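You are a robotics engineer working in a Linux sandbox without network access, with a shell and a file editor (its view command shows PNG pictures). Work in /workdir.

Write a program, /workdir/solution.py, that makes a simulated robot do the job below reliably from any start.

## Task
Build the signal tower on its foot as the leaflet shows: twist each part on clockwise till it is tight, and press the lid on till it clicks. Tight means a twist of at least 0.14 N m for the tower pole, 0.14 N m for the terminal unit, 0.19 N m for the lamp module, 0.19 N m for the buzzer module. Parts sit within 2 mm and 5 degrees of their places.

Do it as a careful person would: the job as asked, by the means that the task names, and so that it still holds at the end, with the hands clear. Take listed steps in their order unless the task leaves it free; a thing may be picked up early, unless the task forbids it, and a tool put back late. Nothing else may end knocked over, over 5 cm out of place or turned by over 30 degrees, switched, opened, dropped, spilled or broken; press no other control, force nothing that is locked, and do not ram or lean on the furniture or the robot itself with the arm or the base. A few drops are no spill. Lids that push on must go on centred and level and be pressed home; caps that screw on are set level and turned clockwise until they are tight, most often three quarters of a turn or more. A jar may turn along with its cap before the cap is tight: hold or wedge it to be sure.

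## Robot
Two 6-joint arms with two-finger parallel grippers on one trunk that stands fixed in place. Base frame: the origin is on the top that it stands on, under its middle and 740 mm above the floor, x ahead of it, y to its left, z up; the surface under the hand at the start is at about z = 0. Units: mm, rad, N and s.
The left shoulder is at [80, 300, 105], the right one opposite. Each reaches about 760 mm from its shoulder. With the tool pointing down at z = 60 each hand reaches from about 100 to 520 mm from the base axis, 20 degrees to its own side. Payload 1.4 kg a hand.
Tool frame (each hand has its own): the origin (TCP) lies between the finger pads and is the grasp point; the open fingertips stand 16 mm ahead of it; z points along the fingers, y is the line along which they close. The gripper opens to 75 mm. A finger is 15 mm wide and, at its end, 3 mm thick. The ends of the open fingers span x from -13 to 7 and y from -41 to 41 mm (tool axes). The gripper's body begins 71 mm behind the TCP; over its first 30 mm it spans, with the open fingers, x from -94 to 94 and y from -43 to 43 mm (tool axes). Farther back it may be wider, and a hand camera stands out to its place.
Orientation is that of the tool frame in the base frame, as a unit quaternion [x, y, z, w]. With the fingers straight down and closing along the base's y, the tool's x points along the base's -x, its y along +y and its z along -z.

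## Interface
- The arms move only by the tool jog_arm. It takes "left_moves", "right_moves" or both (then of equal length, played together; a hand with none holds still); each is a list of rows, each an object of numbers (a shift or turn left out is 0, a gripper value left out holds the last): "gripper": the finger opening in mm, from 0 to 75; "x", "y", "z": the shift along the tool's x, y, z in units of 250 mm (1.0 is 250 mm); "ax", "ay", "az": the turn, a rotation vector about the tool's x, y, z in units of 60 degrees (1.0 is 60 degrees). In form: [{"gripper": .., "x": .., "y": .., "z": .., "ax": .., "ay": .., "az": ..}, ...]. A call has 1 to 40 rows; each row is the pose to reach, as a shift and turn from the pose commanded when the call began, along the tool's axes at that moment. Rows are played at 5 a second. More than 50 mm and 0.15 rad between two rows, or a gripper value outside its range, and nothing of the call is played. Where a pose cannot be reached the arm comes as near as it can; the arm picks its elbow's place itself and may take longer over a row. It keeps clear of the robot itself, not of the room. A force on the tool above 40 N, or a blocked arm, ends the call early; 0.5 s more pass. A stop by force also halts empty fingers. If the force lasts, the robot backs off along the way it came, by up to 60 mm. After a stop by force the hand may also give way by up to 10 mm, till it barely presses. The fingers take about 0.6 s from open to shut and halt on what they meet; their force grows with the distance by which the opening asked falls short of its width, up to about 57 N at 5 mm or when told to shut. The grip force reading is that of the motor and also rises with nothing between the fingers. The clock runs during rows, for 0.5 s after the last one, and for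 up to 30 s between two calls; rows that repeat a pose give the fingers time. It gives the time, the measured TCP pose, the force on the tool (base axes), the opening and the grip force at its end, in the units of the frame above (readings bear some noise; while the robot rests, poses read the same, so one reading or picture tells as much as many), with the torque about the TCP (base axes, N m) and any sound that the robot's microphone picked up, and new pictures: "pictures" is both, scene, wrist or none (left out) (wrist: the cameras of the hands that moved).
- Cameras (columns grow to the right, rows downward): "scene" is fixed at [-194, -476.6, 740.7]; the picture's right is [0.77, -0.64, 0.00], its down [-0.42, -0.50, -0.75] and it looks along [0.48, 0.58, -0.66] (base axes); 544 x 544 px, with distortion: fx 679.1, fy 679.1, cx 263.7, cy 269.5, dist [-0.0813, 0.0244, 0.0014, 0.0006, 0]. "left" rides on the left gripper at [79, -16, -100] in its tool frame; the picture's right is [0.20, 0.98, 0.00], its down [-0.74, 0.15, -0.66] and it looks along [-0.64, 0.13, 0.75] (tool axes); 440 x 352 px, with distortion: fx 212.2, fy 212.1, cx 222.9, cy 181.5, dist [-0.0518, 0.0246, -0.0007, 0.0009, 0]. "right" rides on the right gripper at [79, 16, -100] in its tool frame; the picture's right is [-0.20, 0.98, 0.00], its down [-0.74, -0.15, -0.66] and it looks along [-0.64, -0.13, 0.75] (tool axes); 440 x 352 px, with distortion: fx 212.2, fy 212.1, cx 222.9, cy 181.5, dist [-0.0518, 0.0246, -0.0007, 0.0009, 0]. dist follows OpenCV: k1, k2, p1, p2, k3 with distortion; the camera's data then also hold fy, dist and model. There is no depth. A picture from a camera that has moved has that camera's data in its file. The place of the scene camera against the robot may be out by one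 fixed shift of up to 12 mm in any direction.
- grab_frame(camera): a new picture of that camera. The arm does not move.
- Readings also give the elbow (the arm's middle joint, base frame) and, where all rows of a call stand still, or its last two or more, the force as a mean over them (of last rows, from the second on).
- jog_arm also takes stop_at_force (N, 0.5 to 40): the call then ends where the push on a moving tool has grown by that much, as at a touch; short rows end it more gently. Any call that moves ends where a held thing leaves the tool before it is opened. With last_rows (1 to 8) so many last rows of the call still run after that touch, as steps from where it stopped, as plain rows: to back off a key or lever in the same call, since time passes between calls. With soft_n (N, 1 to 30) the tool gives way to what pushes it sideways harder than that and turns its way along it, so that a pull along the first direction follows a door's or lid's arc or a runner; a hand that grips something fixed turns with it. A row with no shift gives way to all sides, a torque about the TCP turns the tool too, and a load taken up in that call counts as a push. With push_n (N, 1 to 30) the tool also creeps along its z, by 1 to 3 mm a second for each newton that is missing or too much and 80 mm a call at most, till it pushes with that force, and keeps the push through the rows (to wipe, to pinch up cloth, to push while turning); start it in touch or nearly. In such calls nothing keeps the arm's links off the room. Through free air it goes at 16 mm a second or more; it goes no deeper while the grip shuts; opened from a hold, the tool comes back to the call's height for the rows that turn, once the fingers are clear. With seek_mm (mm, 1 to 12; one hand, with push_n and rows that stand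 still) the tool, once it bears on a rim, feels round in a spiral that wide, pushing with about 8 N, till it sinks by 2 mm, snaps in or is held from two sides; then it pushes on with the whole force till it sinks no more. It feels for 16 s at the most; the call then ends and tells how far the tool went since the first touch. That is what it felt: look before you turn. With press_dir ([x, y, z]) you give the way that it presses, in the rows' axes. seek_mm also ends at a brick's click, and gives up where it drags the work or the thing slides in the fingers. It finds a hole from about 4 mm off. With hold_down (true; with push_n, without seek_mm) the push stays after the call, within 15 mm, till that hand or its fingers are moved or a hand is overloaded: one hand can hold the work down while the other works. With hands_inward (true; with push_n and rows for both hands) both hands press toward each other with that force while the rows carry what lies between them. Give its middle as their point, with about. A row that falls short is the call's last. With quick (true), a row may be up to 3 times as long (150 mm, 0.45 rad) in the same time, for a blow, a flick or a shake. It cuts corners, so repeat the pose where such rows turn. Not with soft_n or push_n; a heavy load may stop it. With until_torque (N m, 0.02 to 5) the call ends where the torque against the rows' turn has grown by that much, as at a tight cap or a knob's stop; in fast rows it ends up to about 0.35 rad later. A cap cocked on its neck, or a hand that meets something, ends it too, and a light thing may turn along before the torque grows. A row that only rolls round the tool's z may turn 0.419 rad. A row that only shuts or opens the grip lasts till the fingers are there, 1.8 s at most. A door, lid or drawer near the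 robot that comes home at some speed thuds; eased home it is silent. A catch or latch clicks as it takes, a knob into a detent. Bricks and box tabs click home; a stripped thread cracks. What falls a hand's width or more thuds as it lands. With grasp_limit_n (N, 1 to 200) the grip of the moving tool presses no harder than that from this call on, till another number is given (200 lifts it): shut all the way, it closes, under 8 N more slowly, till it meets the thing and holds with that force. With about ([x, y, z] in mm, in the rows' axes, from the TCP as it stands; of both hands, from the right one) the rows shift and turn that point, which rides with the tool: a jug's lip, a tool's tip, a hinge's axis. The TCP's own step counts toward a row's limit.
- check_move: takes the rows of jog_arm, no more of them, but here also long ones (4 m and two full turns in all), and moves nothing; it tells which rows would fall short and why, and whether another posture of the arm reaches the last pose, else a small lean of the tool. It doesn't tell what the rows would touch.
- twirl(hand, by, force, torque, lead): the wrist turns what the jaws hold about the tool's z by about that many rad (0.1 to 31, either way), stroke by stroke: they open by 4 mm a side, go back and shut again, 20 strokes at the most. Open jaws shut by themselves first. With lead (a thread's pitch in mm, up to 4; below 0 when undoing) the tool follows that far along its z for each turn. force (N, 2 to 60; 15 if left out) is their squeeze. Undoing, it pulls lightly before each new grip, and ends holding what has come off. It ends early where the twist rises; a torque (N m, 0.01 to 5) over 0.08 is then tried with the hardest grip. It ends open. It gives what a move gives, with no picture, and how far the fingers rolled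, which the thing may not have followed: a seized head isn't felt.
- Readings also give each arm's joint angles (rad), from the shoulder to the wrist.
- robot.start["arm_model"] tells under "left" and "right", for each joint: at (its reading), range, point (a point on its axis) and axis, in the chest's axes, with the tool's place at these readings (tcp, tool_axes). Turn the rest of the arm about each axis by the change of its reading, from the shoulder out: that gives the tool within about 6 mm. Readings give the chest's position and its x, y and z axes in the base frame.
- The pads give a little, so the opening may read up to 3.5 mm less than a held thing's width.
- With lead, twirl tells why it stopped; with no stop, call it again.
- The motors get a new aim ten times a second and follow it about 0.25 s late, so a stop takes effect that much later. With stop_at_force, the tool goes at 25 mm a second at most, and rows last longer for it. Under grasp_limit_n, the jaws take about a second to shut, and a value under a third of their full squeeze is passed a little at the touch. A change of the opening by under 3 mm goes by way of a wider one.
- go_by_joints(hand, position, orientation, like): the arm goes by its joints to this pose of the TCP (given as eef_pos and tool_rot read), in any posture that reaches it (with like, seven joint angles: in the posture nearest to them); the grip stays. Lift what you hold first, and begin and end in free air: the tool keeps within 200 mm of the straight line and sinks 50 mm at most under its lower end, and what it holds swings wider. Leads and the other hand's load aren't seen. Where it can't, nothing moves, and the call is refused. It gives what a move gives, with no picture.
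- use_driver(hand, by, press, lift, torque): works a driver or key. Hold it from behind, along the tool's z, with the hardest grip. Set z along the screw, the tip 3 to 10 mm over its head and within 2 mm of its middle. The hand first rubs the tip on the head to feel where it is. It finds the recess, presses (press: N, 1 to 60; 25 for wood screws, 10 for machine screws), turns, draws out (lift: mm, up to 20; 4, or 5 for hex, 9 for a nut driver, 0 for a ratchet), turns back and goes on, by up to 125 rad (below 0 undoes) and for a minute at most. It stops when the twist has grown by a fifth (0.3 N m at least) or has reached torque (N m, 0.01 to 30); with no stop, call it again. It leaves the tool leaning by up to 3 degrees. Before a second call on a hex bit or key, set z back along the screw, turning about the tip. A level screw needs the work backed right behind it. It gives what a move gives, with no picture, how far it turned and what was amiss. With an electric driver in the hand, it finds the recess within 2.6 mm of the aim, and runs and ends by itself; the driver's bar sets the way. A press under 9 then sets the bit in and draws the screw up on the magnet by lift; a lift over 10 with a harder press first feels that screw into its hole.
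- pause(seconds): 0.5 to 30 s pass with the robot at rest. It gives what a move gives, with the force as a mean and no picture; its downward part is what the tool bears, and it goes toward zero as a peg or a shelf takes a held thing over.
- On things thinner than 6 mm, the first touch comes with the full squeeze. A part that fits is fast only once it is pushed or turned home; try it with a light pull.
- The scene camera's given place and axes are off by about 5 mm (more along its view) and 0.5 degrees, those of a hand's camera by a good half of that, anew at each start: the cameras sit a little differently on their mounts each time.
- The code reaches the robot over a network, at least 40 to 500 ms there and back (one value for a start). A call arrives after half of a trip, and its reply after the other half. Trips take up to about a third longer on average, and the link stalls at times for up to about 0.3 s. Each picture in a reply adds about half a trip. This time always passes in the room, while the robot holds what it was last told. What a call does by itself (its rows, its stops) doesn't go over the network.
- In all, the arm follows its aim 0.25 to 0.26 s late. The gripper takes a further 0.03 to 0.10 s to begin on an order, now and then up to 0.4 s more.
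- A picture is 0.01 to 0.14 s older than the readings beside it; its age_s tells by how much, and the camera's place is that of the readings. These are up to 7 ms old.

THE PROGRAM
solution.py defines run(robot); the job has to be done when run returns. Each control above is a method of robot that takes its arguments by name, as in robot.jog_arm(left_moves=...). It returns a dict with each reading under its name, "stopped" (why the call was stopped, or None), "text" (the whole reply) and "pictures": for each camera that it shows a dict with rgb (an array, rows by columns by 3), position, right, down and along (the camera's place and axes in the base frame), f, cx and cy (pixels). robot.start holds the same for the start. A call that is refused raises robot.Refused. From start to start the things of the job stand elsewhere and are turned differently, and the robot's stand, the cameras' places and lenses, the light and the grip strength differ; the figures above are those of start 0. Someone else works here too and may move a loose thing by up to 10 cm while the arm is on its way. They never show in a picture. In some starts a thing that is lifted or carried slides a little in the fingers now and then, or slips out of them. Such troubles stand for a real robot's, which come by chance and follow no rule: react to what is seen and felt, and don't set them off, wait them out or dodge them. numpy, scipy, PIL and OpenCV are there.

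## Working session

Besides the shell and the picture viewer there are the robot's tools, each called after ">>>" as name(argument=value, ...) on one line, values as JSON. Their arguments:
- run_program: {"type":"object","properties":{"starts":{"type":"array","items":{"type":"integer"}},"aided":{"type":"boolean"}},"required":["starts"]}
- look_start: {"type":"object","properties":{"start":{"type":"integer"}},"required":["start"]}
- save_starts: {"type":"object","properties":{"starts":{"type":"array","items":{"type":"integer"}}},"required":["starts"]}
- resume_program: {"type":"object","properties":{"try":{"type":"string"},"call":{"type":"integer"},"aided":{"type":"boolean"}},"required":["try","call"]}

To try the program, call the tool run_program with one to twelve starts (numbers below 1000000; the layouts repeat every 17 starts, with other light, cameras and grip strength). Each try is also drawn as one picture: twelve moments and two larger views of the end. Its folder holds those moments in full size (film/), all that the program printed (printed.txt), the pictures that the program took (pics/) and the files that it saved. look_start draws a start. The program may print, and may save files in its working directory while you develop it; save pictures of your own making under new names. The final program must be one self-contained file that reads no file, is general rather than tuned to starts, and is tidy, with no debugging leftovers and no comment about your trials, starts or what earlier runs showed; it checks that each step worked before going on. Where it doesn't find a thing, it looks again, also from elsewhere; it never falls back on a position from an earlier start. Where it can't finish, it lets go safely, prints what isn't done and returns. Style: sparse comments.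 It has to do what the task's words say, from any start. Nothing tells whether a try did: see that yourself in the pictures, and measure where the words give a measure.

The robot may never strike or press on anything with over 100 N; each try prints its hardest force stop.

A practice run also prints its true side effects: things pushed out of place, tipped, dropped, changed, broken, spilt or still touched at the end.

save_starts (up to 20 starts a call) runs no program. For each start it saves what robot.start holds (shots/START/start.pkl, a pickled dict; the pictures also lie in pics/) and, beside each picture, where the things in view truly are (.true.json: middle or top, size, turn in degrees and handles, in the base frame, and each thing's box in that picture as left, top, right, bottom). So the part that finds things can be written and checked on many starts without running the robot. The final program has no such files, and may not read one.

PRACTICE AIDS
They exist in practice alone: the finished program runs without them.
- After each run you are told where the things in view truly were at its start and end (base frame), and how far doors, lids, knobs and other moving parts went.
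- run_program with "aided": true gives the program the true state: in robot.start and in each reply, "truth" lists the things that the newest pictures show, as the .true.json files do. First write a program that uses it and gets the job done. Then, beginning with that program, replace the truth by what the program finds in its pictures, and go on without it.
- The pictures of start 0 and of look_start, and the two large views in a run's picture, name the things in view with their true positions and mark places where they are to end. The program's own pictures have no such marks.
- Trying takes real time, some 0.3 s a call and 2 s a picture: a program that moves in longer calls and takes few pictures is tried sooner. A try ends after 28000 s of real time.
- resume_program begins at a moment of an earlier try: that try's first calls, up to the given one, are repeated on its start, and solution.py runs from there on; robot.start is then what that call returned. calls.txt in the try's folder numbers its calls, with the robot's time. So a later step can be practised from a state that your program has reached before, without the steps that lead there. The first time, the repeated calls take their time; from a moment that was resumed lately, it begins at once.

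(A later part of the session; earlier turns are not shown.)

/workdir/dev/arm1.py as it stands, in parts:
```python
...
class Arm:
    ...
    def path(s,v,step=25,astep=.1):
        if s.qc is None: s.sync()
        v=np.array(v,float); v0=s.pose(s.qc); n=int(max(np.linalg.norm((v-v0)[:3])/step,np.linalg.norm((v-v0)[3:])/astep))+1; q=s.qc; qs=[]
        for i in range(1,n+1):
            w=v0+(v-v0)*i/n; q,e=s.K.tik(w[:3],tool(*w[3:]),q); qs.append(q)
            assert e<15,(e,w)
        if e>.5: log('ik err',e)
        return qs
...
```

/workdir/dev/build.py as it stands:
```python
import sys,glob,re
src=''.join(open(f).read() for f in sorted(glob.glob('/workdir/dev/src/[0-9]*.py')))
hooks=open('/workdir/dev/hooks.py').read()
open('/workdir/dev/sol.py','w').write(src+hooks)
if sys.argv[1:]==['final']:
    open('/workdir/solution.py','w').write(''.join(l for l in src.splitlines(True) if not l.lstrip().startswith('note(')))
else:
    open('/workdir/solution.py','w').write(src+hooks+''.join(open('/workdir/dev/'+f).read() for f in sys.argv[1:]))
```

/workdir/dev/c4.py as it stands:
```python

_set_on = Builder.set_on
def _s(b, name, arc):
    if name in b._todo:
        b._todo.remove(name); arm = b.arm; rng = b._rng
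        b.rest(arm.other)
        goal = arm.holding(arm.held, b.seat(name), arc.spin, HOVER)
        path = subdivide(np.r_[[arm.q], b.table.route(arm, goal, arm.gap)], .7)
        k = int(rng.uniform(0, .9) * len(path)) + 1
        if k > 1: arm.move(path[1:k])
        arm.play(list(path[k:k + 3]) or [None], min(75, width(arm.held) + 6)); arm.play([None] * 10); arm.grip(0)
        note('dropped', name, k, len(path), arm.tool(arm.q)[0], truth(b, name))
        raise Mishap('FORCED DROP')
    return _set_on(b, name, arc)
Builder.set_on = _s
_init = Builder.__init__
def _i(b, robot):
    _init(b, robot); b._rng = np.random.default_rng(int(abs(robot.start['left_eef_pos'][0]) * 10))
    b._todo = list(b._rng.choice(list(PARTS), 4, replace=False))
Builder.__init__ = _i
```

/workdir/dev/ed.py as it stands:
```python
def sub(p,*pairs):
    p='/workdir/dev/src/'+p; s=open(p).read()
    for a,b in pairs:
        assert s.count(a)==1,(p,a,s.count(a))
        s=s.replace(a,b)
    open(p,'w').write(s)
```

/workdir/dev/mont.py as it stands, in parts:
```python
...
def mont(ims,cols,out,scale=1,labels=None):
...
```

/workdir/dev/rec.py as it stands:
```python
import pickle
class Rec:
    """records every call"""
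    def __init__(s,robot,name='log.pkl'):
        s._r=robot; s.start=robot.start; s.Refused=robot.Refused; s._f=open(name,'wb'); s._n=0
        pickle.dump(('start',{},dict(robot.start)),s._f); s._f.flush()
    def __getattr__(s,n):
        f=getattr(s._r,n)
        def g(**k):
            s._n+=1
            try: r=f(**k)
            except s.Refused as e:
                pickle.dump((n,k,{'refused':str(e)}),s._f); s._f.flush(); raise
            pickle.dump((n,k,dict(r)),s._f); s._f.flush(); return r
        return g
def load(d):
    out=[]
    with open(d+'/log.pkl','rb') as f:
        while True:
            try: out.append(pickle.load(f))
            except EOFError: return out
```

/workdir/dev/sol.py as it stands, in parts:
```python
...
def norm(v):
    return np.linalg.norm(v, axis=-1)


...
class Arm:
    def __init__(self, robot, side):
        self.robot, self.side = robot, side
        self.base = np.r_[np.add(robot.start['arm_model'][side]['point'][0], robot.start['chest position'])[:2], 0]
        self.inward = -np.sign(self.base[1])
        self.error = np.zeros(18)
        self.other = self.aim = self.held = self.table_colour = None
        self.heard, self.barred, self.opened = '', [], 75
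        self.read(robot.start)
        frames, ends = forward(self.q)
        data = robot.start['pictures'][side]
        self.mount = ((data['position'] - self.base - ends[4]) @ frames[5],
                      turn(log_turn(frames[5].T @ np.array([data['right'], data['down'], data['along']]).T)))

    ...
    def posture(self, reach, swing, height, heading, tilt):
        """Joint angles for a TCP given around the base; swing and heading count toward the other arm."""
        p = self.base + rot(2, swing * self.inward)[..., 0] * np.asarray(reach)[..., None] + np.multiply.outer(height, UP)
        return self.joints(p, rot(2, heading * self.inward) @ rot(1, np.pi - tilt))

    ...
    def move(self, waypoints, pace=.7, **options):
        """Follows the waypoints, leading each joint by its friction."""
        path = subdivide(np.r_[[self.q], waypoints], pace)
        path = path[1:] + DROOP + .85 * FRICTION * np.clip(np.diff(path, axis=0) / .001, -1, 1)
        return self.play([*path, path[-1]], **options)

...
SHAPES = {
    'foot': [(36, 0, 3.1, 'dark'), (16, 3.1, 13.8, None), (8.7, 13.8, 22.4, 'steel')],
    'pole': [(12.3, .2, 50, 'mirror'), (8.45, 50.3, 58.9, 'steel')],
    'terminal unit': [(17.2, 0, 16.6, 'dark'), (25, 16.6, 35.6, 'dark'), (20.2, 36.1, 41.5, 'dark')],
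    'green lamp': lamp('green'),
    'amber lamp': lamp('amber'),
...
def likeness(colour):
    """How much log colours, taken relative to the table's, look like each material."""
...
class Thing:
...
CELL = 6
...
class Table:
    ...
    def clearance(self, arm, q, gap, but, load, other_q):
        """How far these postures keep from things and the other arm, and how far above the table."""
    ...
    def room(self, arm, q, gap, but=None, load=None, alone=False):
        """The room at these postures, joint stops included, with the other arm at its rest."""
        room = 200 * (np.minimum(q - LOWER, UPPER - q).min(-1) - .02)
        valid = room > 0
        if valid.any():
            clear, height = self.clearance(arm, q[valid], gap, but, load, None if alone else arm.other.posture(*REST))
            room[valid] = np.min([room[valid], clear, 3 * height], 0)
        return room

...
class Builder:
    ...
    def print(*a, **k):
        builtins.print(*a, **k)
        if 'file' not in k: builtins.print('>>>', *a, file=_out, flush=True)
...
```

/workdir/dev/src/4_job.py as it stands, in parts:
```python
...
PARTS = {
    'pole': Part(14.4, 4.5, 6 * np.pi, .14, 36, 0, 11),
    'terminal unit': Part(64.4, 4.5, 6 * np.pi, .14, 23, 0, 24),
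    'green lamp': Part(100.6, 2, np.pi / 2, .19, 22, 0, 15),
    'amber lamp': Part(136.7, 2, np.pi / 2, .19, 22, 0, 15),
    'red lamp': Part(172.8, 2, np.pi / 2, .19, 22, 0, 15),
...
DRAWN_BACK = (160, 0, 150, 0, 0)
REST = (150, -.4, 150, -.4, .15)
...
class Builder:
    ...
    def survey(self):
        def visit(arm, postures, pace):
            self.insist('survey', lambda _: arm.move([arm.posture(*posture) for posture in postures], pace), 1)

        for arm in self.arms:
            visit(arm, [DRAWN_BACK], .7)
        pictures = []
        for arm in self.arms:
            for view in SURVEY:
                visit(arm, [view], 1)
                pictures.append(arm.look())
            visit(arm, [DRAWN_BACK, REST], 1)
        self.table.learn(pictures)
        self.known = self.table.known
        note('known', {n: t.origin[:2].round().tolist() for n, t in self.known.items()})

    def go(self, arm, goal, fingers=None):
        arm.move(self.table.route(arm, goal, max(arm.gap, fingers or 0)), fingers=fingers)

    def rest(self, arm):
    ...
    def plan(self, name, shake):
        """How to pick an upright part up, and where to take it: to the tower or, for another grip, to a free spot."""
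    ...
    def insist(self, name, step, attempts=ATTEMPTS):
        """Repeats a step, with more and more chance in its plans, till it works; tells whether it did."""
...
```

View /workdir/dev/v.png

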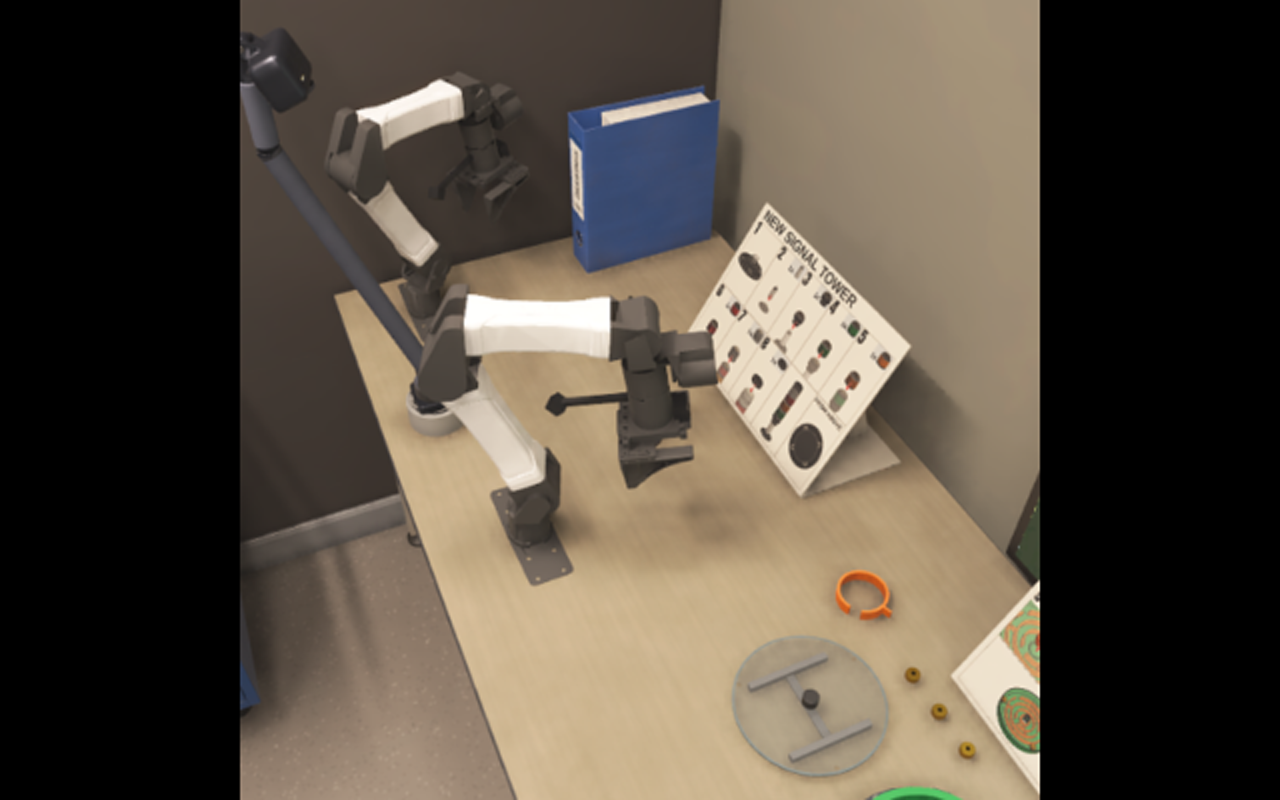

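```bash
cd /workdir/dev; grep -n "REST" src/*.py c4.py c5.py hooks.py o1.py; cat o1.py | head -30; python3 e1.py '044_start6[4-8]' >/dev/null; cat > m5.py <<'E'
import sys,pickle,glob; sys.path.insert(0,'/workdir/dev')
import sol; from sol import *
sol.note=lambda *a,**k: None
for f in sorted(glob.glob('/tmp/sv_043*.pkl')+glob.glob('/tmp/sv_044_start6[4-8].pkl')+glob.glob('/tmp/sv_047*.pkl')):
    b,pics=pickle.load(open(f,'rb')); s=np.array([-.4,-.3,-.2,-.1,0,.1,.2])
    print(f[8:-4],b.known['foot'].origin[:2].round(),[b.table.clearance(a,a.posture(150,s,150+0*s,s,.15),75,None,None,None)[0].round().astype(int).tolist() for a in b.arms])
E
python3 m5.py
```

```text
src/3_table.py:217:            clear, height = self.clearance(arm, q[valid], gap, but, load, None if alone else arm.other.posture(*REST))
src/4_job.py:17:REST = (150, -.4, 150, -.4, .15)
src/4_job.py:89:            visit(arm, [DRAWN_BACK, REST], 1)
src/4_job.py:98:        if norm(arm.q - arm.posture(*REST)) > .1:
src/4_job.py:99:            self.go(arm, arm.posture(*REST))
src/4_job.py:551:            if norm(arm.q - arm.posture(*REST)) > .1:
o1.py:11:    for a in b.arms: a.q=a.posture(*REST)
import sys,glob,time,pickle; sys.path.insert(0,'/workdir/dev')
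import sol; from sol import *; from rec import load
class Fake:
    class Refused(Exception): pass
def offline(d,n=16):
    L=load(d); f=Fake(); f.start=L[0][2]; b=Builder(f); pics=[]
    for i,(c,k,r) in enumerate(L):
        for a in b.arms:
            if i and a.side in r.get('pictures',{}) and len(pics)<n: a.read(r); pics.append(Picture(a,r['pictures'][a.side]))
    b.table.learn(pics); b.known=b.table.known
    for a in b.arms: a.q=a.posture(*REST)
    return b,pics
def mapimg(b):
    im=cv2.applyColorMap(np.clip(ndimage.grey_opening(b.table.heights,3)*1.2,0,255).astype(np.uint8),cv2.COLORMAP_BONE); im=cv2.resize(im,None,fx=2,fy=2,interpolation=0)
    for n,t in b.known.items(): c=((t.origin-GRID[0,0])/3).astype(int); cv2.circle(im,(int(c[1]),int(c[0])),int(t.radius/3),(0,0,255))
    return im[::-1,::-1].copy()
if __name__=='__main__':
    for d in sorted(glob.glob('/workdir/runs/'+sys.argv[1])):
        t0=time.time(); print(d); b,pics=offline(d,14); print(time.time()-t0)
        cv2.imwrite('/tmp/map%s.png'%d[-2:],mapimg(b))
        for name in PARTS:
            if name not in b.known: print('MISSING',name); continue
            try: pick,place,spot=b.plan(name,0)
            except Mishap as m: print(name,m)
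            b.known[name]=0
            b.known.pop(name); tower,z=b.known['foot'],PARTS[name].seat
            b.known['foot']=Thing(tower.shape[:-1]+[(r,low+z,high+z,look) for r,low,high,look in SHAPES[name]],tower.origin)
        print(time.time()-t0)
043_start52 [302. -81.] [[50, 50, 50, 50, 50, 50, 50], [50, 50, 50, 50, 50, 50, 50]]
043_start53 [295. 121.] [[50, 50, 50, 50, 50, 50, 50], [-31, -7, 5, 25, 36, 44, 50]]
043_start54 [302.  19.] [[44, 44, 44, 48, 48, 48, 50], [37, 50, 50, 54, 54, 54, 54]]
043_start55 [303. 123.] [[54, 54, 54, 54, 54, 54, 54], [-40, -24, -7, 11, 29, 50, 50]]
043_start56 [296. 173.] [[50, 50, 50, 50, 50, 50, 50], [8, 8, 4, 4, 4, 8, 23]]
043_start57 [287.  21.] [[50, 50, 50, 50, 50, 50, 50], [37, 54, 54, 54, 54, 54, 54]]
043_start58 [302. 121.] [[50, 50, 50, 50, 50, 50, 50], [-38, -22, -1, 17, 35, 48, 48]]
043_start59 [252. -24.] [[47, 50, 50, 50, 50, 50, 50], [37, 50, 50, 50, 50, 50, 50]]
043_start60 [314. 116.] [[48, 48, 48, 48, 48, 48, 48], [-40, -28, -3, 17, 35, 50, 50]]
043_start61 [249.  71.] [[50, 50, 50, 50, 50, 50, 50], [-34, -22, 3, 23, 41, 50, 50]]
043_start62 [ 298. -181.] [[-23, 1, 24, 43, 48, 49, 50], [50, 50, 50, 50, 50, 50, 50]]
043_start63 [303. 116.] [[50, 50, 50, 50, 50, 50, 50], [-38, -22, -1, 17, 35, 50, 50]]
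044_start64 [284.  22.] [[54, 54, 54, 54, 54, 54, 54], [19, 38, 56, 56, 56, 56, 56]]
044_start65 [299.  63.] [[50, 50, 50, 50, 50, 50, 50], [-8, 8, 26, 47, 56, 56, 56]]
044_start66 [300.  20.] [[54, 54, 54, 54, 54, 54, 54], [43, 54, 54, 54, 54, 54, 54]]
044_start67 [303. 123.] [[50, 50, 50, 50, 50, 50, 50], [-38, -25, -7, 11, 29, 49, 54]]
044_start68 [297. 125.] [[50, 50, 50, 50, 50, 50, 50], [-43, -28, -13, 5, 23, 44, 54]]
047_start71 [301.  20.] [[50, 50, 50, 50, 50, 50, 50], [37, 48, 48, 48, 48, 50, 50]]
047_start73 [295. 173.] [[50, 50, 50, 50, 50, 50, 50], [-10, -22, -40, -24, -40, -22, -11]]
```

```bash
cd /workdir/dev; python3 - <<'E'
from ed import sub
sub('3_table.py',("arm.other.posture(*REST)","arm.other.rest"))
sub('1_arm.py',("self.other = self.aim = self.held = self.table_colour = None","self.other = self.aim = self.held = self.rest = self.table_colour = None"))
sub('4_job.py',
("REST = (150, -.4, 150, -.4, .15)","RESTS = [(150, swing, 150, swing, .15) for swing in (-.4, -.3, -.2, -.1, 0)]"),
("""        def visit(arm, postures, pace):
            self.insist('survey', lambda _: arm.move([arm.posture(*posture) for posture in postures], pace), 1)

        for arm in self.arms:
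            visit(arm, [DRAWN_BACK], .7)
""","""        def visit(arm, posture, pace=1):
            self.insist('survey', lambda _: arm.move([arm.posture(*posture)], pace), 1)

        for arm in self.arms:
            visit(arm, DRAWN_BACK, .7)
"""),
("visit(arm, [view], 1)","visit(arm, view)"),
("visit(arm, [DRAWN_BACK, REST], 1)","visit(arm, DRAWN_BACK)"),
("""        self.known = self.table.known
""","""        self.known = self.table.known
        for arm in self.arms:
            rests = arm.posture(*np.transpose(RESTS))
            clear, _ = self.table.clearance(arm, rests, 75, None, None, None)
            arm.rest = rests[np.minimum(clear, 15).argmax()]
"""),
("""        if norm(arm.q - arm.posture(*REST)) > .1:
            self.go(arm, arm.posture(*REST))""","""        if norm(arm.q - arm.rest) > .1:
            self.go(arm, arm.rest)"""),
("            if norm(arm.q - arm.posture(*REST)) > .1:","            if norm(arm.q - arm.rest) > .1:"))
E
sed -i 's/for a in b.arms: a.q=a.posture(\*REST)/for a in b.arms: a.q=a.rest=a.posture(*RESTS[0])/' o1.py
python3 build.py; cp final_v2.py ../solution.py; cat > m6.py <<'E'
import sys,pickle,glob; sys.path.insert(0,'/workdir/dev')
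import sol; from sol import *
from multiprocessing import Pool
def one(f):
    out=[]
    for mode in (0,1):
        costs=[]; sol.note=lambda *a,**k: a[0]=='plan' and costs.append(f"{a[2]:.1f}{a[3][0]}{'*' if a[6] is not None else ''}")
        b,pics=pickle.load(open(f,'rb')); ks=[]
        for arm in b.arms:
            rests=arm.posture(*np.transpose(RESTS)); clear,_=b.table.clearance(arm,rests,75,None,None,None)
            k=int(np.minimum(clear,15).argmax()*mode); arm.rest=rests[k]; ks.append(k)
        if mode and not any(ks): return f[8:-4]+' same'
        for name in PARTS:
            b.plan(name,0); b.known.pop(name); tower,z=b.known['foot'],PARTS[name].seat
            b.known['foot']=Thing(tower.shape[:-1]+[(r,low+z,high+z,look) for r,low,high,look in SHAPES[name]],tower.origin)
        out.append(f"{ks} "+' '.join(costs))
    return f[8:-4]+' '+'  ->  '.join(out)
with Pool(2) as P:
    for r in P.imap(one,sorted(glob.glob('/tmp/sv_043*.pkl')+glob.glob('/tmp/sv_044_start6[4-8].pkl')+glob.glob('/tmp/sv_047*.pkl'))): print(r)
E
time python3 m6.py
```

```text
043_start52 same
043_start53 [0, 0] 2.4l 3.1l 1.4r 1.4l 1.5r 1.6l 1.0l  ->  [0, 3] 2.4l 3.1l 1.4r 1.4l 1.5r 1.6l 1.0l
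043_start54 same
043_start55 [0, 0] 4.9l 4.4l 1.5l 1.5l 1.6r 1.7l 1.0r  ->  [0, 4] 4.9l 4.4l 1.5l 1.5l 1.6r 1.7l 1.0r
043_start56 same
043_start57 same
043_start58 [0, 0] 3.6l 3.4l 1.5l 1.4l 1.5l 1.8l 1.1r  ->  [0, 3] 3.6l 3.4l 1.5l 1.4l 1.5l 1.8l 1.1r
043_start59 same
043_start60 [0, 0] 6.9l 3.6l 10.3l 1.4r 1.6r 2.3l 1.0r  ->  [0, 3] 6.9l 3.6l 10.3l 1.4r 1.6r 2.3l 1.0r
043_start61 [0, 0] 4.9l 3.5l 1.4l 1.4r 1.5l 1.8l 1.3r  ->  [0, 3] 4.9l 3.5l 1.4l 1.4r 1.5l 1.8l 1.3r
043_start62 [0, 0] 2.4r 3.8r 1.4r 1.4r 1.6r 2.1r 2.3r  ->  [2, 0] 2.4r 3.8r 1.4r 1.4r 1.6r 2.1r 2.3r
043_start63 [0, 0] 3.4l 3.3l 1.4r 1.4l 1.5l 5.6l 1.0r  ->  [0, 3] 3.4l 3.3l 1.4r 1.4l 1.5l 5.6l 1.0r
044_start64 same
044_start65 [0, 0] 2.6r 3.5l 1.4r 2.9r 1.4l 1.6l 1.0r  ->  [0, 2] 2.6r 3.5l 1.4r 2.9r 1.5r 1.6l 1.0r
044_start66 same
044_start67 [0, 0] 2.3l 3.4l 1.4r 1.4r 1.5l 2.0l 1.0r  ->  [0, 4] 2.3l 3.4l 1.4r 1.4r 1.7r 2.0l 1.0r
044_start68 [0, 0] 2.2l 3.1l 1.4r 1.4l 1.4l 2.3r 1.0r  ->  [0, 4] 2.2l 3.1l 1.4r 1.4l 1.4l 2.3r 1.0r
047_start71 same
047_start73 same
real	0m33.831s
user	1m1.512s
sys	0m1.481s
```

```bash
cd /workdir/dev; sed -i 's/\bRESTS\b/HOMES/g; s/\brests\b = /homes = /; s/clearance(arm, rests,/clearance(arm, homes,/; s/arm\.rest = rests\[/arm.home = homes[/; s/arm\.rest\b/arm.home/g; s/arm\.other\.rest\b/arm.other.home/; s/self\.rest = self\.table_colour/self.home = self.table_colour/; s/with the other arm at its rest/with the other arm at home/' src/*.py; sed -i 's/a\.rest=a\.posture(\*RESTS/a.home=a.posture(*HOMES/' o1.py; grep -n "home\b\|HOMES\|homes\|rest\b\|rests" src/*.py | cut -c1-170; python3 build.py c5.py; cd ..; python3 -c "import solution"
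```

```text
src/1_arm.py:1:"""Builds the signal tower: finds the parts with the hand cameras, sets each on, and twists or presses it home."""
src/1_arm.py:124:        self.other = self.aim = self.held = self.home = self.table_colour = None
src/2_see.py:138:    """The axes with which a fallen thing can come to rest."""
src/3_table.py:213:        """The room at these postures, joint stops included, with the other arm at home."""
src/3_table.py:217:            clear, height = self.clearance(arm, q[valid], gap, but, load, None if alone else arm.other.home)
src/4_job.py:3:# In the leaflet's order: height of the seat, way down and turn until home, torque asked for, the height on
src/4_job.py:17:HOMES = [(150, swing, 150, swing, .15) for swing in (-.4, -.3, -.2, -.1, 0)]
src/4_job.py:93:            homes = arm.posture(*np.transpose(HOMES))
src/4_job.py:94:            clear, _ = self.table.clearance(arm, homes, 75, None, None, None)
src/4_job.py:95:            arm.home = homes[np.minimum(clear, 15).argmax()]
src/4_job.py:101:    def rest(self, arm):
src/4_job.py:102:        if norm(arm.q - arm.home) > .1:
src/4_job.py:103:            self.go(arm, arm.home)
src/4_job.py:106:        """One arm works while the other rests; each may have to make way for the other first."""
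src/4_job.py:108:            self.rest(arm.other)
src/4_job.py:110:            self.rest(arm)
src/4_job.py:111:            self.rest(arm.other)
src/4_job.py:367:        """Puts the held part on a free spot, upright if the grip allows; how it rests there is to be seen anew."""
src/4_job.py:555:            if norm(arm.q - arm.home) > .1:
src/4_job.py:587:            self.insist(arm.side + ' arm', lambda _: self.rest(arm), 3)
```

>>> run_program(starts=[73,79,75,77], aided=true)

```text
start 73: the program ran to its end; ended at 207 s after 73 calls; force stops 0; side effects: none; picture: runs/048_start73/film.png
truly, at the start (base frame, mm): tower pole middle [181.0, -69.0, 30.0], turned -115.0 degrees; terminal unit middle [221.0, 58.0, 21.0], turned -106.0 degrees; lamp module middle [303.0, -70.0, 21.0], turned 169.0 degrees; lamp module middle [190.0, 284.0, 21.0], turned -102.0 degrees; lamp module middle [350.0, 34.0, 21.0], turned 43.0 degrees; buzzer module middle [299.0, 300.0, 21.0], turned -63.0 degrees; tower lid middle [426.0, 221.0, 8.0], turned -38.0 degrees; small maze ring middle [456.0, -261.0, 9.0], turned -30.0 degrees; brass nut middle [445.0, -400.0, 8.0], turned -90.0 degrees; clear cover middle [295.0, -380.0, 22.0], turned -70.0 degrees; cover rest middle [295.0, -380.0, 6.0], turned -90.0 degrees; leaflet middle [587.0, 303.0, 133.0], turned -90.0 degrees; leaflet middle [591.0, -630.0, 133.0], turned -90.0 degrees; ring binder middle [530.0, 670.0, 159.0], turned -90.0 degrees
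truly, at the end (base frame, mm): tower pole middle [193.0, -37.0, 13.0], turned -72.0 degrees; terminal unit middle [221.0, 58.0, 21.0], turned -106.0 degrees; lamp module middle [303.0, -70.0, 21.0], turned 169.0 degrees; lamp module middle [190.0, 284.0, 21.0], turned -102.0 degrees; lamp module middle [350.0, 34.0, 21.0], turned 43.0 degrees; buzzer module middle [299.0, 300.0, 21.0], turned -63.0 degrees; tower lid middle [426.0, 221.0, 8.0], turned -38.0 degrees; clear cover middle [295.0, -380.0, 22.0], turned -70.0 degrees; cover rest middle [295.0, -380.0, 6.0], turned -90.0 degrees; brass nut middle [445.0, -400.0, 8.0], turned -90.0 degrees; small maze ring middle [456.0, -261.0, 9.0], turned -30.0 degrees; leaflet middle [587.0, 303.0, 133.0], turned -90.0 degrees
pole: there is no free way
pole: there is no free way
pole: there is no free way
pole: FORCED DROP
pole: there is no free way
pole: there is no free way
Not done: pole, terminal unit, green lamp, amber lamp, red lamp, buzzer, lid

start 79: the program ran to its end; ended at 1282 s after 618 calls; force stops 0; side effects: none; picture: runs/048_start79/film.png
truly, at the start (base frame, mm): tower pole middle [185.0, -382.0, 30.0], turned -65.0 degrees; terminal unit middle [96.0, 3.0, 21.0], turned -155.0 degrees; lamp module middle [366.0, -81.0, 21.0], turned -137.0 degrees; lamp module middle [227.0, 58.0, 21.0], turned -22.0 degrees; lamp module middle [397.0, -261.0, 21.0], turned 137.0 degrees; buzzer module middle [195.0, -182.0, 21.0], turned 137.0 degrees; tower lid middle [407.0, -166.0, 8.0], turned -67.0 degrees; leaflet middle [567.0, -199.0, 133.0], turned -90.0 degrees; ring binder middle [530.0, 320.0, 159.0], turned -90.0 degrees; small maze ring middle [456.0, -611.0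, 9.0], turned -30.0 degrees
truly, at the end (base frame, mm): tower pole middle [300.0, -180.0, 44.0], turned 146.0 degrees; terminal unit middle [300.0, -180.0, 85.0], turned 23.0 degrees; lamp module middle [300.0, -180.0, 122.0], turned 164.0 degrees; lamp module middle [300.0, -180.0, 158.0], turned -89.0 degrees; lamp module middle [300.0, -180.0, 194.0], turned 125.0 degrees; buzzer module middle [300.0, -180.0, 230.0], turned -67.0 degrees; tower lid middle [300.0, -180.0, 254.0], turned 134.0 degrees; ring binder middle [530.0, 320.0, 159.0], turned -90.0 degrees; small maze ring middle [456.0, -611.0, 9.0], turned -30.0 degrees; leaflet middle [567.0, -199.0, 133.0], turned -90.0 degrees; clear cover middle [295.0, -730.0, 22.0], turned -70.0 degrees; cover rest middle [295.0, -730.0, 6.0], turned -90.0 degrees
pole: FORCED DROP
green lamp: it is not where it was
green lamp: FORCED DROP
buzzer: FORCED DROP
lid: FORCED DROP
The tower is built.

start 75: the program ran to its end; ended at 1175 s after 479 calls; force stops 0; side effects: none; picture: runs/048_start75/film.png
truly, at the start (base frame, mm): tower pole middle [420.0, -118.0, 30.0], turned 174.0 degrees; terminal unit middle [127.0, 148.0, 21.0], turned -41.0 degrees; lamp module middle [353.0, -83.0, 21.0], turned 7.0 degrees; lamp module middle [297.0, 283.0, 21.0], turned 129.0 degrees; lamp module middle [178.0, -146.0, 21.0], turned 45.0 degrees; buzzer module middle [249.0, 28.0, 21.0], turned 67.0 degrees; tower lid middle [210.0, 126.0, 8.0], turned 88.0 degrees; small maze ring middle [456.0, -311.0, 9.0], turned -30.0 degrees; leaflet middle [510.0, 206.0, 133.0], turned -90.0 degrees; brass nut middle [445.0, -450.0, 8.0], turned -90.0 degrees; clear cover middle [295.0,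 -430.0, 22.0], turned -70.0 degrees; cover rest middle [295.0, -430.0, 6.0], turned -90.0 degrees; ring binder middle [530.0, 620.0, 159.0], turned -90.0 degrees; leaflet middle [591.0, -680.0, 133.0], turned -90.0 degrees
truly, at the end (base frame, mm): tower pole middle [300.0, 120.0, 44.0], turned -86.0 degrees; terminal unit middle [300.0, 120.0, 85.0], turned 2.0 degrees; lamp module middle [300.0, 120.0, 122.0], turned -21.0 degrees; lamp module middle [358.0, 102.0, 25.0], turned 176.0 degrees; lamp module middle [178.0, -146.0, 21.0], turned 45.0 degrees; buzzer module middle [253.0, 26.0, 21.0], turned 68.0 degrees; tower lid middle [211.0, 128.0, 8.0], turned 87.0 degrees; clear cover middle [295.0, -430.0, 22.0], turned -70.0 degrees; cover rest middle [295.0, -430.0, 6.0], turned -90.0 degrees; small maze ring middle [456.0, -311.0, 9.0], turned -30.0 degrees; brass nut middle [445.0, -450.0, 8.0], turned -90.0 degrees; leaflet middle [512.0, 206.0, 133.0], turned -90.0 degrees; ring binder middle [530.0, 620.0, 159.0], turned -90.0 degrees
pole: FORCED DROP
terminal unit: FORCED DROP
terminal unit: the arm fell short
amber lamp: FORCED DROP
amber lamp: no hand can reach it
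amber lamp: no hand can reach it
amber lamp: no hand can reach it
amber lamp: it is nowhere to be seen
amber lamp: no hand can reach it
Not done: amber lamp, red lamp, buzzer, lid

start 77: the program ran to its end; ended at 1503 s after 689 calls; force stops 0; side effects: none; picture: runs/048_start77/film.png
truly, at the start (base frame, mm): tower pole middle [194.0, 66.0, 30.0], turned 78.0 degrees; terminal unit middle [332.0, 281.0, 21.0], turned 12.0 degrees; lamp module middle [361.0, 134.0, 21.0], turned 136.0 degrees; lamp module middle [292.0, 39.0, 21.0], turned -173.0 degrees; buzzer module middle [216.0, 319.0, 21.0], turned -18.0 degrees; tower lid middle [412.0, -106.0, 8.0], turned 68.0 degrees; small maze ring middle [456.0, -311.0, 9.0], turned -30.0 degrees; brass nut middle [445.0, -450.0, 8.0], turned -90.0 degrees; clear cover middle [295.0, -430.0, 22.0], turned -70.0 degrees; cover rest middle [295.0, -430.0, 6.0], turned -90.0 degrees; leaflet middle [575.0, 70.0, 133.0], turned -88.0 degrees; ring binder middle [530.0, 620.0, 159.0], turned -90.0 degrees; leaflet middle [591.0, -680.0, 133.0], turned -90.0 degrees
truly, at the end (base frame, mm): tower pole middle [300.0, 120.0, 44.0], turned -145.0 degrees; terminal unit middle [300.0, 120.0, 85.0], turned 47.0 degrees; lamp module middle [300.0, 120.0, 122.0], turned -53.0 degrees; lamp module middle [300.0, 120.0, 158.0], turned 158.0 degrees; lamp module middle [300.0, 120.0, 194.0], turned 0.0 degrees; buzzer module middle [300.0, 120.0, 230.0], turned -131.0 degrees; tower lid middle [300.0, 120.0, 254.0], turned 98.0 degrees; clear cover middle [295.0, -430.0, 22.0], turned -70.0 degrees; cover rest middle [295.0, -430.0, 6.0], turned -90.0 degrees; small maze ring middle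 [456.0, -311.0, 9.0], turned -30.0 degrees; brass nut middle [445.0, -450.0, 8.0], turned -90.0 degrees; ring binder middle [530.0, 620.0, 159.0], turned -90.0 degrees
pole: FORCED DROP
green lamp: FORCED DROP
red lamp: FORCED DROP
red lamp: the other hand missed it
buzzer: FORCED DROP
The tower is built.
```

```bash
cd /workdir/dev; python3 build.py; cp final_v2.py ../solution.py; ls -d ../runs/*_start{5,22,39,56,73,90,107} 2>/dev/null | tr '\n' ' '; python3 e1.py 021_start22 039_start39 048_start73 048_start75 048_start77 048_start79 >/dev/null; python3 - <<'E'
import sys,pickle,glob
import sol; from sol import *
for r in ['021_start22','039_start39','043_start56','047_start73','048_start73','048_start75','048_start77','048_start79']:
    b,pics=pickle.load(open(f'/tmp/sv_{r}.pkl','rb')); s=np.arange(-.4,.71,.1)
    print(r,[b.table.clearance(a,a.posture(150,s,150+0*s,s,.15),75,None,None,None)[0].round().astype(int).tolist() for a in b.arms][1])
E
rm -f v.png; python3 - <<'E'
import sys,pickle,os
import sol; from sol import *; from mont import mont
b,pics=pickle.load(open('/tmp/sv_048_start73.pkl','rb')); ims=[]
for i in (8,9,13,14):
    p=pics[i]; bare = likeness(np.log(p.image + 12) - p.arm.table_colour)[..., -1].astype(np.float32)
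    bare = cv2.morphologyEx(cv2.blur(bare, (3, 3)), cv2.MORPH_OPEN, np.ones((17, 17)))
    im=p.lens['rgb'][:,:,::-1].copy(); m=(bare>.5)&(p.blocked==0); im[m]=im[m]*.6+np.array([0,100,0]); ims.append(np.ascontiguousarray(im[::-1,::-1]))
solid=(b.table.field<=0).sum(2)*CELL
im=cv2.applyColorMap(np.clip(solid*255/460,0,255).astype(np.uint8),cv2.COLORMAP_VIRIDIS)[::-1,::-1][:, 95:]
ims.append(cv2.resize(im,(440,352),interpolation=0))
mont(ims,3,'/workdir/dev/v.png',1,[8,9,13,14,'map'])
E
```

```text
../runs/021_start22 ../runs/028_start5 ../runs/039_start39 ../runs/043_start56 ../runs/046_start107 ../runs/047_start73 ../runs/048_start73 021_start22 [-1, 4, -3, -15, -3, -1, 13, 22, 36, 50, 50, 50]
039_start39 [8, 8, -3, -3, 4, 8, 23, 34, 46, 50, 50, 50]
043_start56 [8, 8, 4, 4, 4, 8, 23, 34, 48, 50, 50, 50]
047_start73 [-10, -22, -40, -24, -40, -22, -11, 8, 25, 42, 50, 50]
048_start73 [-10, -22, -40, -24, -40, -22, -11, 8, 25, 42, 50, 50]
048_start75 [-41, -22, -7, 11, 29, 50, 50, 50, 50, 50, 50, 50]
048_start77 [-24, -28, -3, 17, 35, 50, 50, 50, 50, 50, 50, 50]
048_start79 [50, 50, 50, 50, 50, 50, 50, 50, 50, 50, 50, 50]
```

View /workdir/dev/v.png

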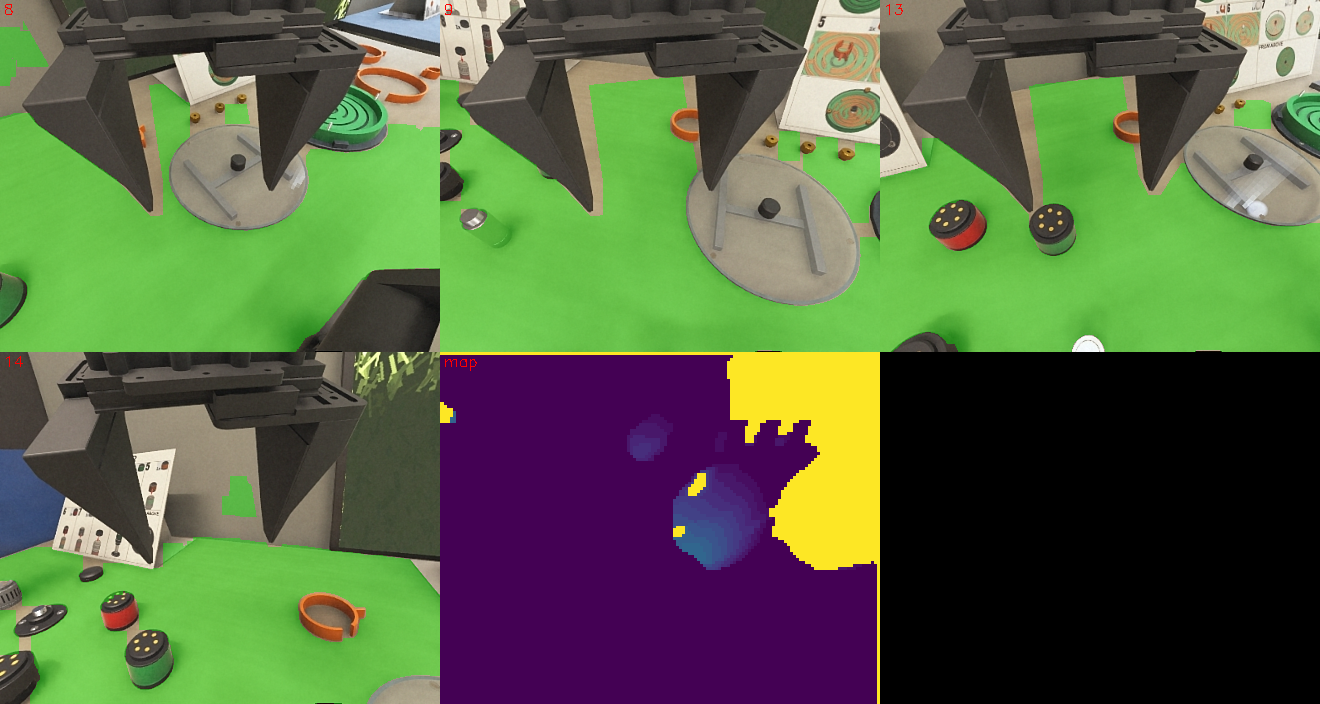

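```bash
cd /workdir/dev; python3 - <<'E'
from ed import sub
sub('4_job.py',
("HOMES = [(150, swing, 150, swing, .15) for swing in (-.4, -.3, -.2, -.1, 0)]","HOMES = [(150, swing, 150, swing, .15) for swing in np.arange(-.4, .55, .1)]"),
("""            homes = arm.posture(*np.transpose(HOMES))
            clear, _ = self.table.clearance(arm, homes, 75, None, None, None)
            arm.home = homes[np.minimum(clear, 15).argmax()]
""","""            clear, _ = self.table.clearance(arm, arm.posture(*np.transpose(HOMES)), 75, None, None, None)
            home = HOMES[np.minimum(clear, 15).argmax()]
            visit(arm, home)
            arm.home = arm.posture(*home)
"""))
E
python3 build.py; cp final_v2.py ../solution.py; sed -i 's/RESTS/HOMES/; s/arm\.rest=/arm.home=/; s#sorted(glob.glob(.*))): print#[f"/tmp/sv_{r}.pkl" for r in ("021_start22","039_start39","043_start56","048_start73")]): print#' m6.py; tail -2 m6.py; python3 m6.py; sed -n '/def survey/,/# Finding/p' src/4_job.py
```

```text
with Pool(2) as P:
    for r in P.imap(one,[f"/tmp/sv_{r}.pkl" for r in ("021_start22","039_start39","043_start56","048_start73")]): print(r)
021_start22 [0, 0] 2.3l 3.0l 1.4l 5.0l 1.5l 1.8l 1.0l  ->  [0, 7] 2.6l 3.0l 1.4l 5.0l 1.5l 1.8l 1.0l
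039_start39 [0, 0] 2.2l 3.0l 1.4l 4.9l 1.5l 1.7l 1.0l  ->  [0, 6] 2.6l 3.0l 1.4l 4.9l 1.5l 1.7l 1.0l
043_start56 [0, 0] 2.2l 3.0l 1.4l 4.9l 1.5l 1.7l 1.0l  ->  [0, 6] 2.6l 3.0l 1.4l 4.9l 1.5l 1.7l 1.0l
048_start73 [0, 0] 2.2l 3.0l 1.4l 3.0l 1.5l 1.7l 1.0l  ->  [0, 8] 2.8l 3.0l 1.4l 3.0l 1.5l 1.7l 1.0l
    def survey(self):
        def visit(arm, posture, pace=1):
            self.insist('survey', lambda _: arm.move([arm.posture(*posture)], pace), 1)

        for arm in self.arms:
            visit(arm, DRAWN_BACK, .7)
        pictures = []
        for arm in self.arms:
            for view in SURVEY:
                visit(arm, view)
                pictures.append(arm.look())
            visit(arm, DRAWN_BACK)
        self.table.learn(pictures)
        self.known = self.table.known
        for arm in self.arms:
            clear, _ = self.table.clearance(arm, arm.posture(*np.transpose(HOMES)), 75, None, None, None)
            home = HOMES[np.minimum(clear, 15).argmax()]
            visit(arm, home)
            arm.home = arm.posture(*home)
        note('known', {n: t.origin[:2].round().tolist() for n, t in self.known.items()})

    def go(self, arm, goal, fingers=None):
        arm.move(self.table.route(arm, goal, max(arm.gap, fingers or 0)), fingers=fingers)

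    def rest(self, arm):
        if norm(arm.q - arm.home) > .1:
            self.go(arm, arm.home)

    def travel(self, arm, goal, fingers=None):
        """One arm works while the other rests; each may have to make way for the other first."""
        try:
            self.rest(arm.other)
        except Mishap:
            self.rest(arm)
            self.rest(arm.other)
        self.arm = arm
        self.go(arm, goal, fingers)

    # Finding things
```

```bash
cd /workdir; python3 dev/build.py c5.py
```

```text
(no output)
```

>>> run_program(starts=[73,90], aided=true)

```text
start 73: the program ran to its end; ended at 1359 s after 777 calls; force stops 0; side effects: none; picture: runs/049_start73/film.png
truly, at the start (base frame, mm): tower pole middle [181.0, -69.0, 30.0], turned -115.0 degrees; terminal unit middle [221.0, 58.0, 21.0], turned -106.0 degrees; lamp module middle [303.0, -70.0, 21.0], turned 169.0 degrees; lamp module middle [190.0, 284.0, 21.0], turned -102.0 degrees; lamp module middle [350.0, 34.0, 21.0], turned 43.0 degrees; buzzer module middle [299.0, 300.0, 21.0], turned -63.0 degrees; tower lid middle [426.0, 221.0, 8.0], turned -38.0 degrees; small maze ring middle [456.0, -261.0, 9.0], turned -30.0 degrees; brass nut middle [445.0, -400.0, 8.0], turned -90.0 degrees; clear cover middle [295.0, -380.0, 22.0], turned -70.0 degrees; cover rest middle [295.0, -380.0, 6.0], turned -90.0 degrees; leaflet middle [587.0, 303.0, 133.0], turned -90.0 degrees; leaflet middle [591.0, -630.0, 133.0], turned -90.0 degrees; ring binder middle [530.0, 670.0, 159.0], turned -90.0 degrees
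truly, at the end (base frame, mm): tower pole middle [149.0, 157.0, 30.0], turned 167.0 degrees; terminal unit middle [221.0, 58.0, 21.0], turned -106.0 degrees; lamp module middle [303.0, -70.0, 21.0], turned 169.0 degrees; lamp module middle [190.0, 284.0, 21.0], turned -102.0 degrees; lamp module middle [350.0, 34.0, 21.0], turned 43.0 degrees; buzzer module middle [299.0, 300.0, 21.0], turned -63.0 degrees; tower lid middle [426.0, 221.0, 8.0], turned -38.0 degrees; clear cover middle [295.0, -380.0, 22.0], turned -70.0 degrees; cover rest middle [295.0, -380.0, 6.0], turned -90.0 degrees; small maze ring middle [456.0, -261.0, 9.0], turned -30.0 degrees; brass nut middle [445.0, -400.0, 8.0], turned -90.0 degrees; leaflet middle [587.0, 303.0, 133.0], turned -90.0 degrees
pole: FORCED DROP
pole: it is not where it was
pole: it does not go on
pole: it does not go on
pole: it does not go on
pole: it does not go on
Not done: pole, terminal unit, green lamp, amber lamp, red lamp, buzzer, lid

start 90: the program ran to its end; ended at 1742 s after 622 calls; force stops 0; side effects: none; picture: runs/049_start90/film.png
truly, at the start (base frame, mm): tower pole middle [181.0, -69.0, 30.0], turned -115.0 degrees; terminal unit middle [221.0, 58.0, 21.0], turned -106.0 degrees; lamp module middle [303.0, -70.0, 21.0], turned 169.0 degrees; lamp module middle [190.0, 284.0, 21.0], turned -102.0 degrees; lamp module middle [350.0, 34.0, 21.0], turned 43.0 degrees; buzzer module middle [299.0, 300.0, 21.0], turned -63.0 degrees; tower lid middle [426.0, 221.0, 8.0], turned -38.0 degrees; small maze ring middle [456.0, -261.0, 9.0], turned -30.0 degrees; brass nut middle [445.0, -400.0, 8.0], turned -90.0 degrees; clear cover middle [295.0, -380.0, 22.0], turned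 -70.0 degrees; cover rest middle [295.0, -380.0, 6.0], turned -90.0 degrees; leaflet middle [587.0, 303.0, 133.0], turned -90.0 degrees; leaflet middle [591.0, -630.0, 133.0], turned -90.0 degrees; ring binder middle [530.0, 670.0, 159.0], turned -90.0 degrees
truly, at the end (base frame, mm): tower pole middle [300.0, 170.0, 44.0], turned -91.0 degrees; terminal unit middle [300.0, 170.0, 85.0], turned 39.0 degrees; lamp module middle [300.0, 170.0, 122.0], turned -150.0 degrees; lamp module middle [300.0, 170.0, 158.0], turned 147.0 degrees; lamp module middle [386.0, -302.0, 28.0], turned -167.0 degrees; buzzer module middle [299.0, 300.0, 21.0], turned -63.0 degrees; tower lid middle [426.0, 221.0, 8.0], turned -38.0 degrees; clear cover middle [295.0, -380.0, 22.0], turned -70.0 degrees; cover rest middle [295.0, -380.0, 6.0], turned -90.0 degrees; small maze ring middle [461.0, -266.0, 9.0], turned -31.0 degrees; brass nut middle [445.0, -400.0, 8.0], turned -90.0 degrees; leaflet middle [587.0, 303.0, 133.0], turned -90.0 degrees; ring binder middle [530.0, 670.0, 159.0], turned -90.0 degrees
pole: FORCED DROP
green lamp: FORCED DROP
red lamp: FORCED DROP
red lamp: it is nowhere to be seen
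red lamp: it is nowhere to be seen
red lamp: it is nowhere to be seen
red lamp: it is nowhere to be seen
red lamp: it is nowhere to be seen
Not done: red lamp, buzzer, lid
```

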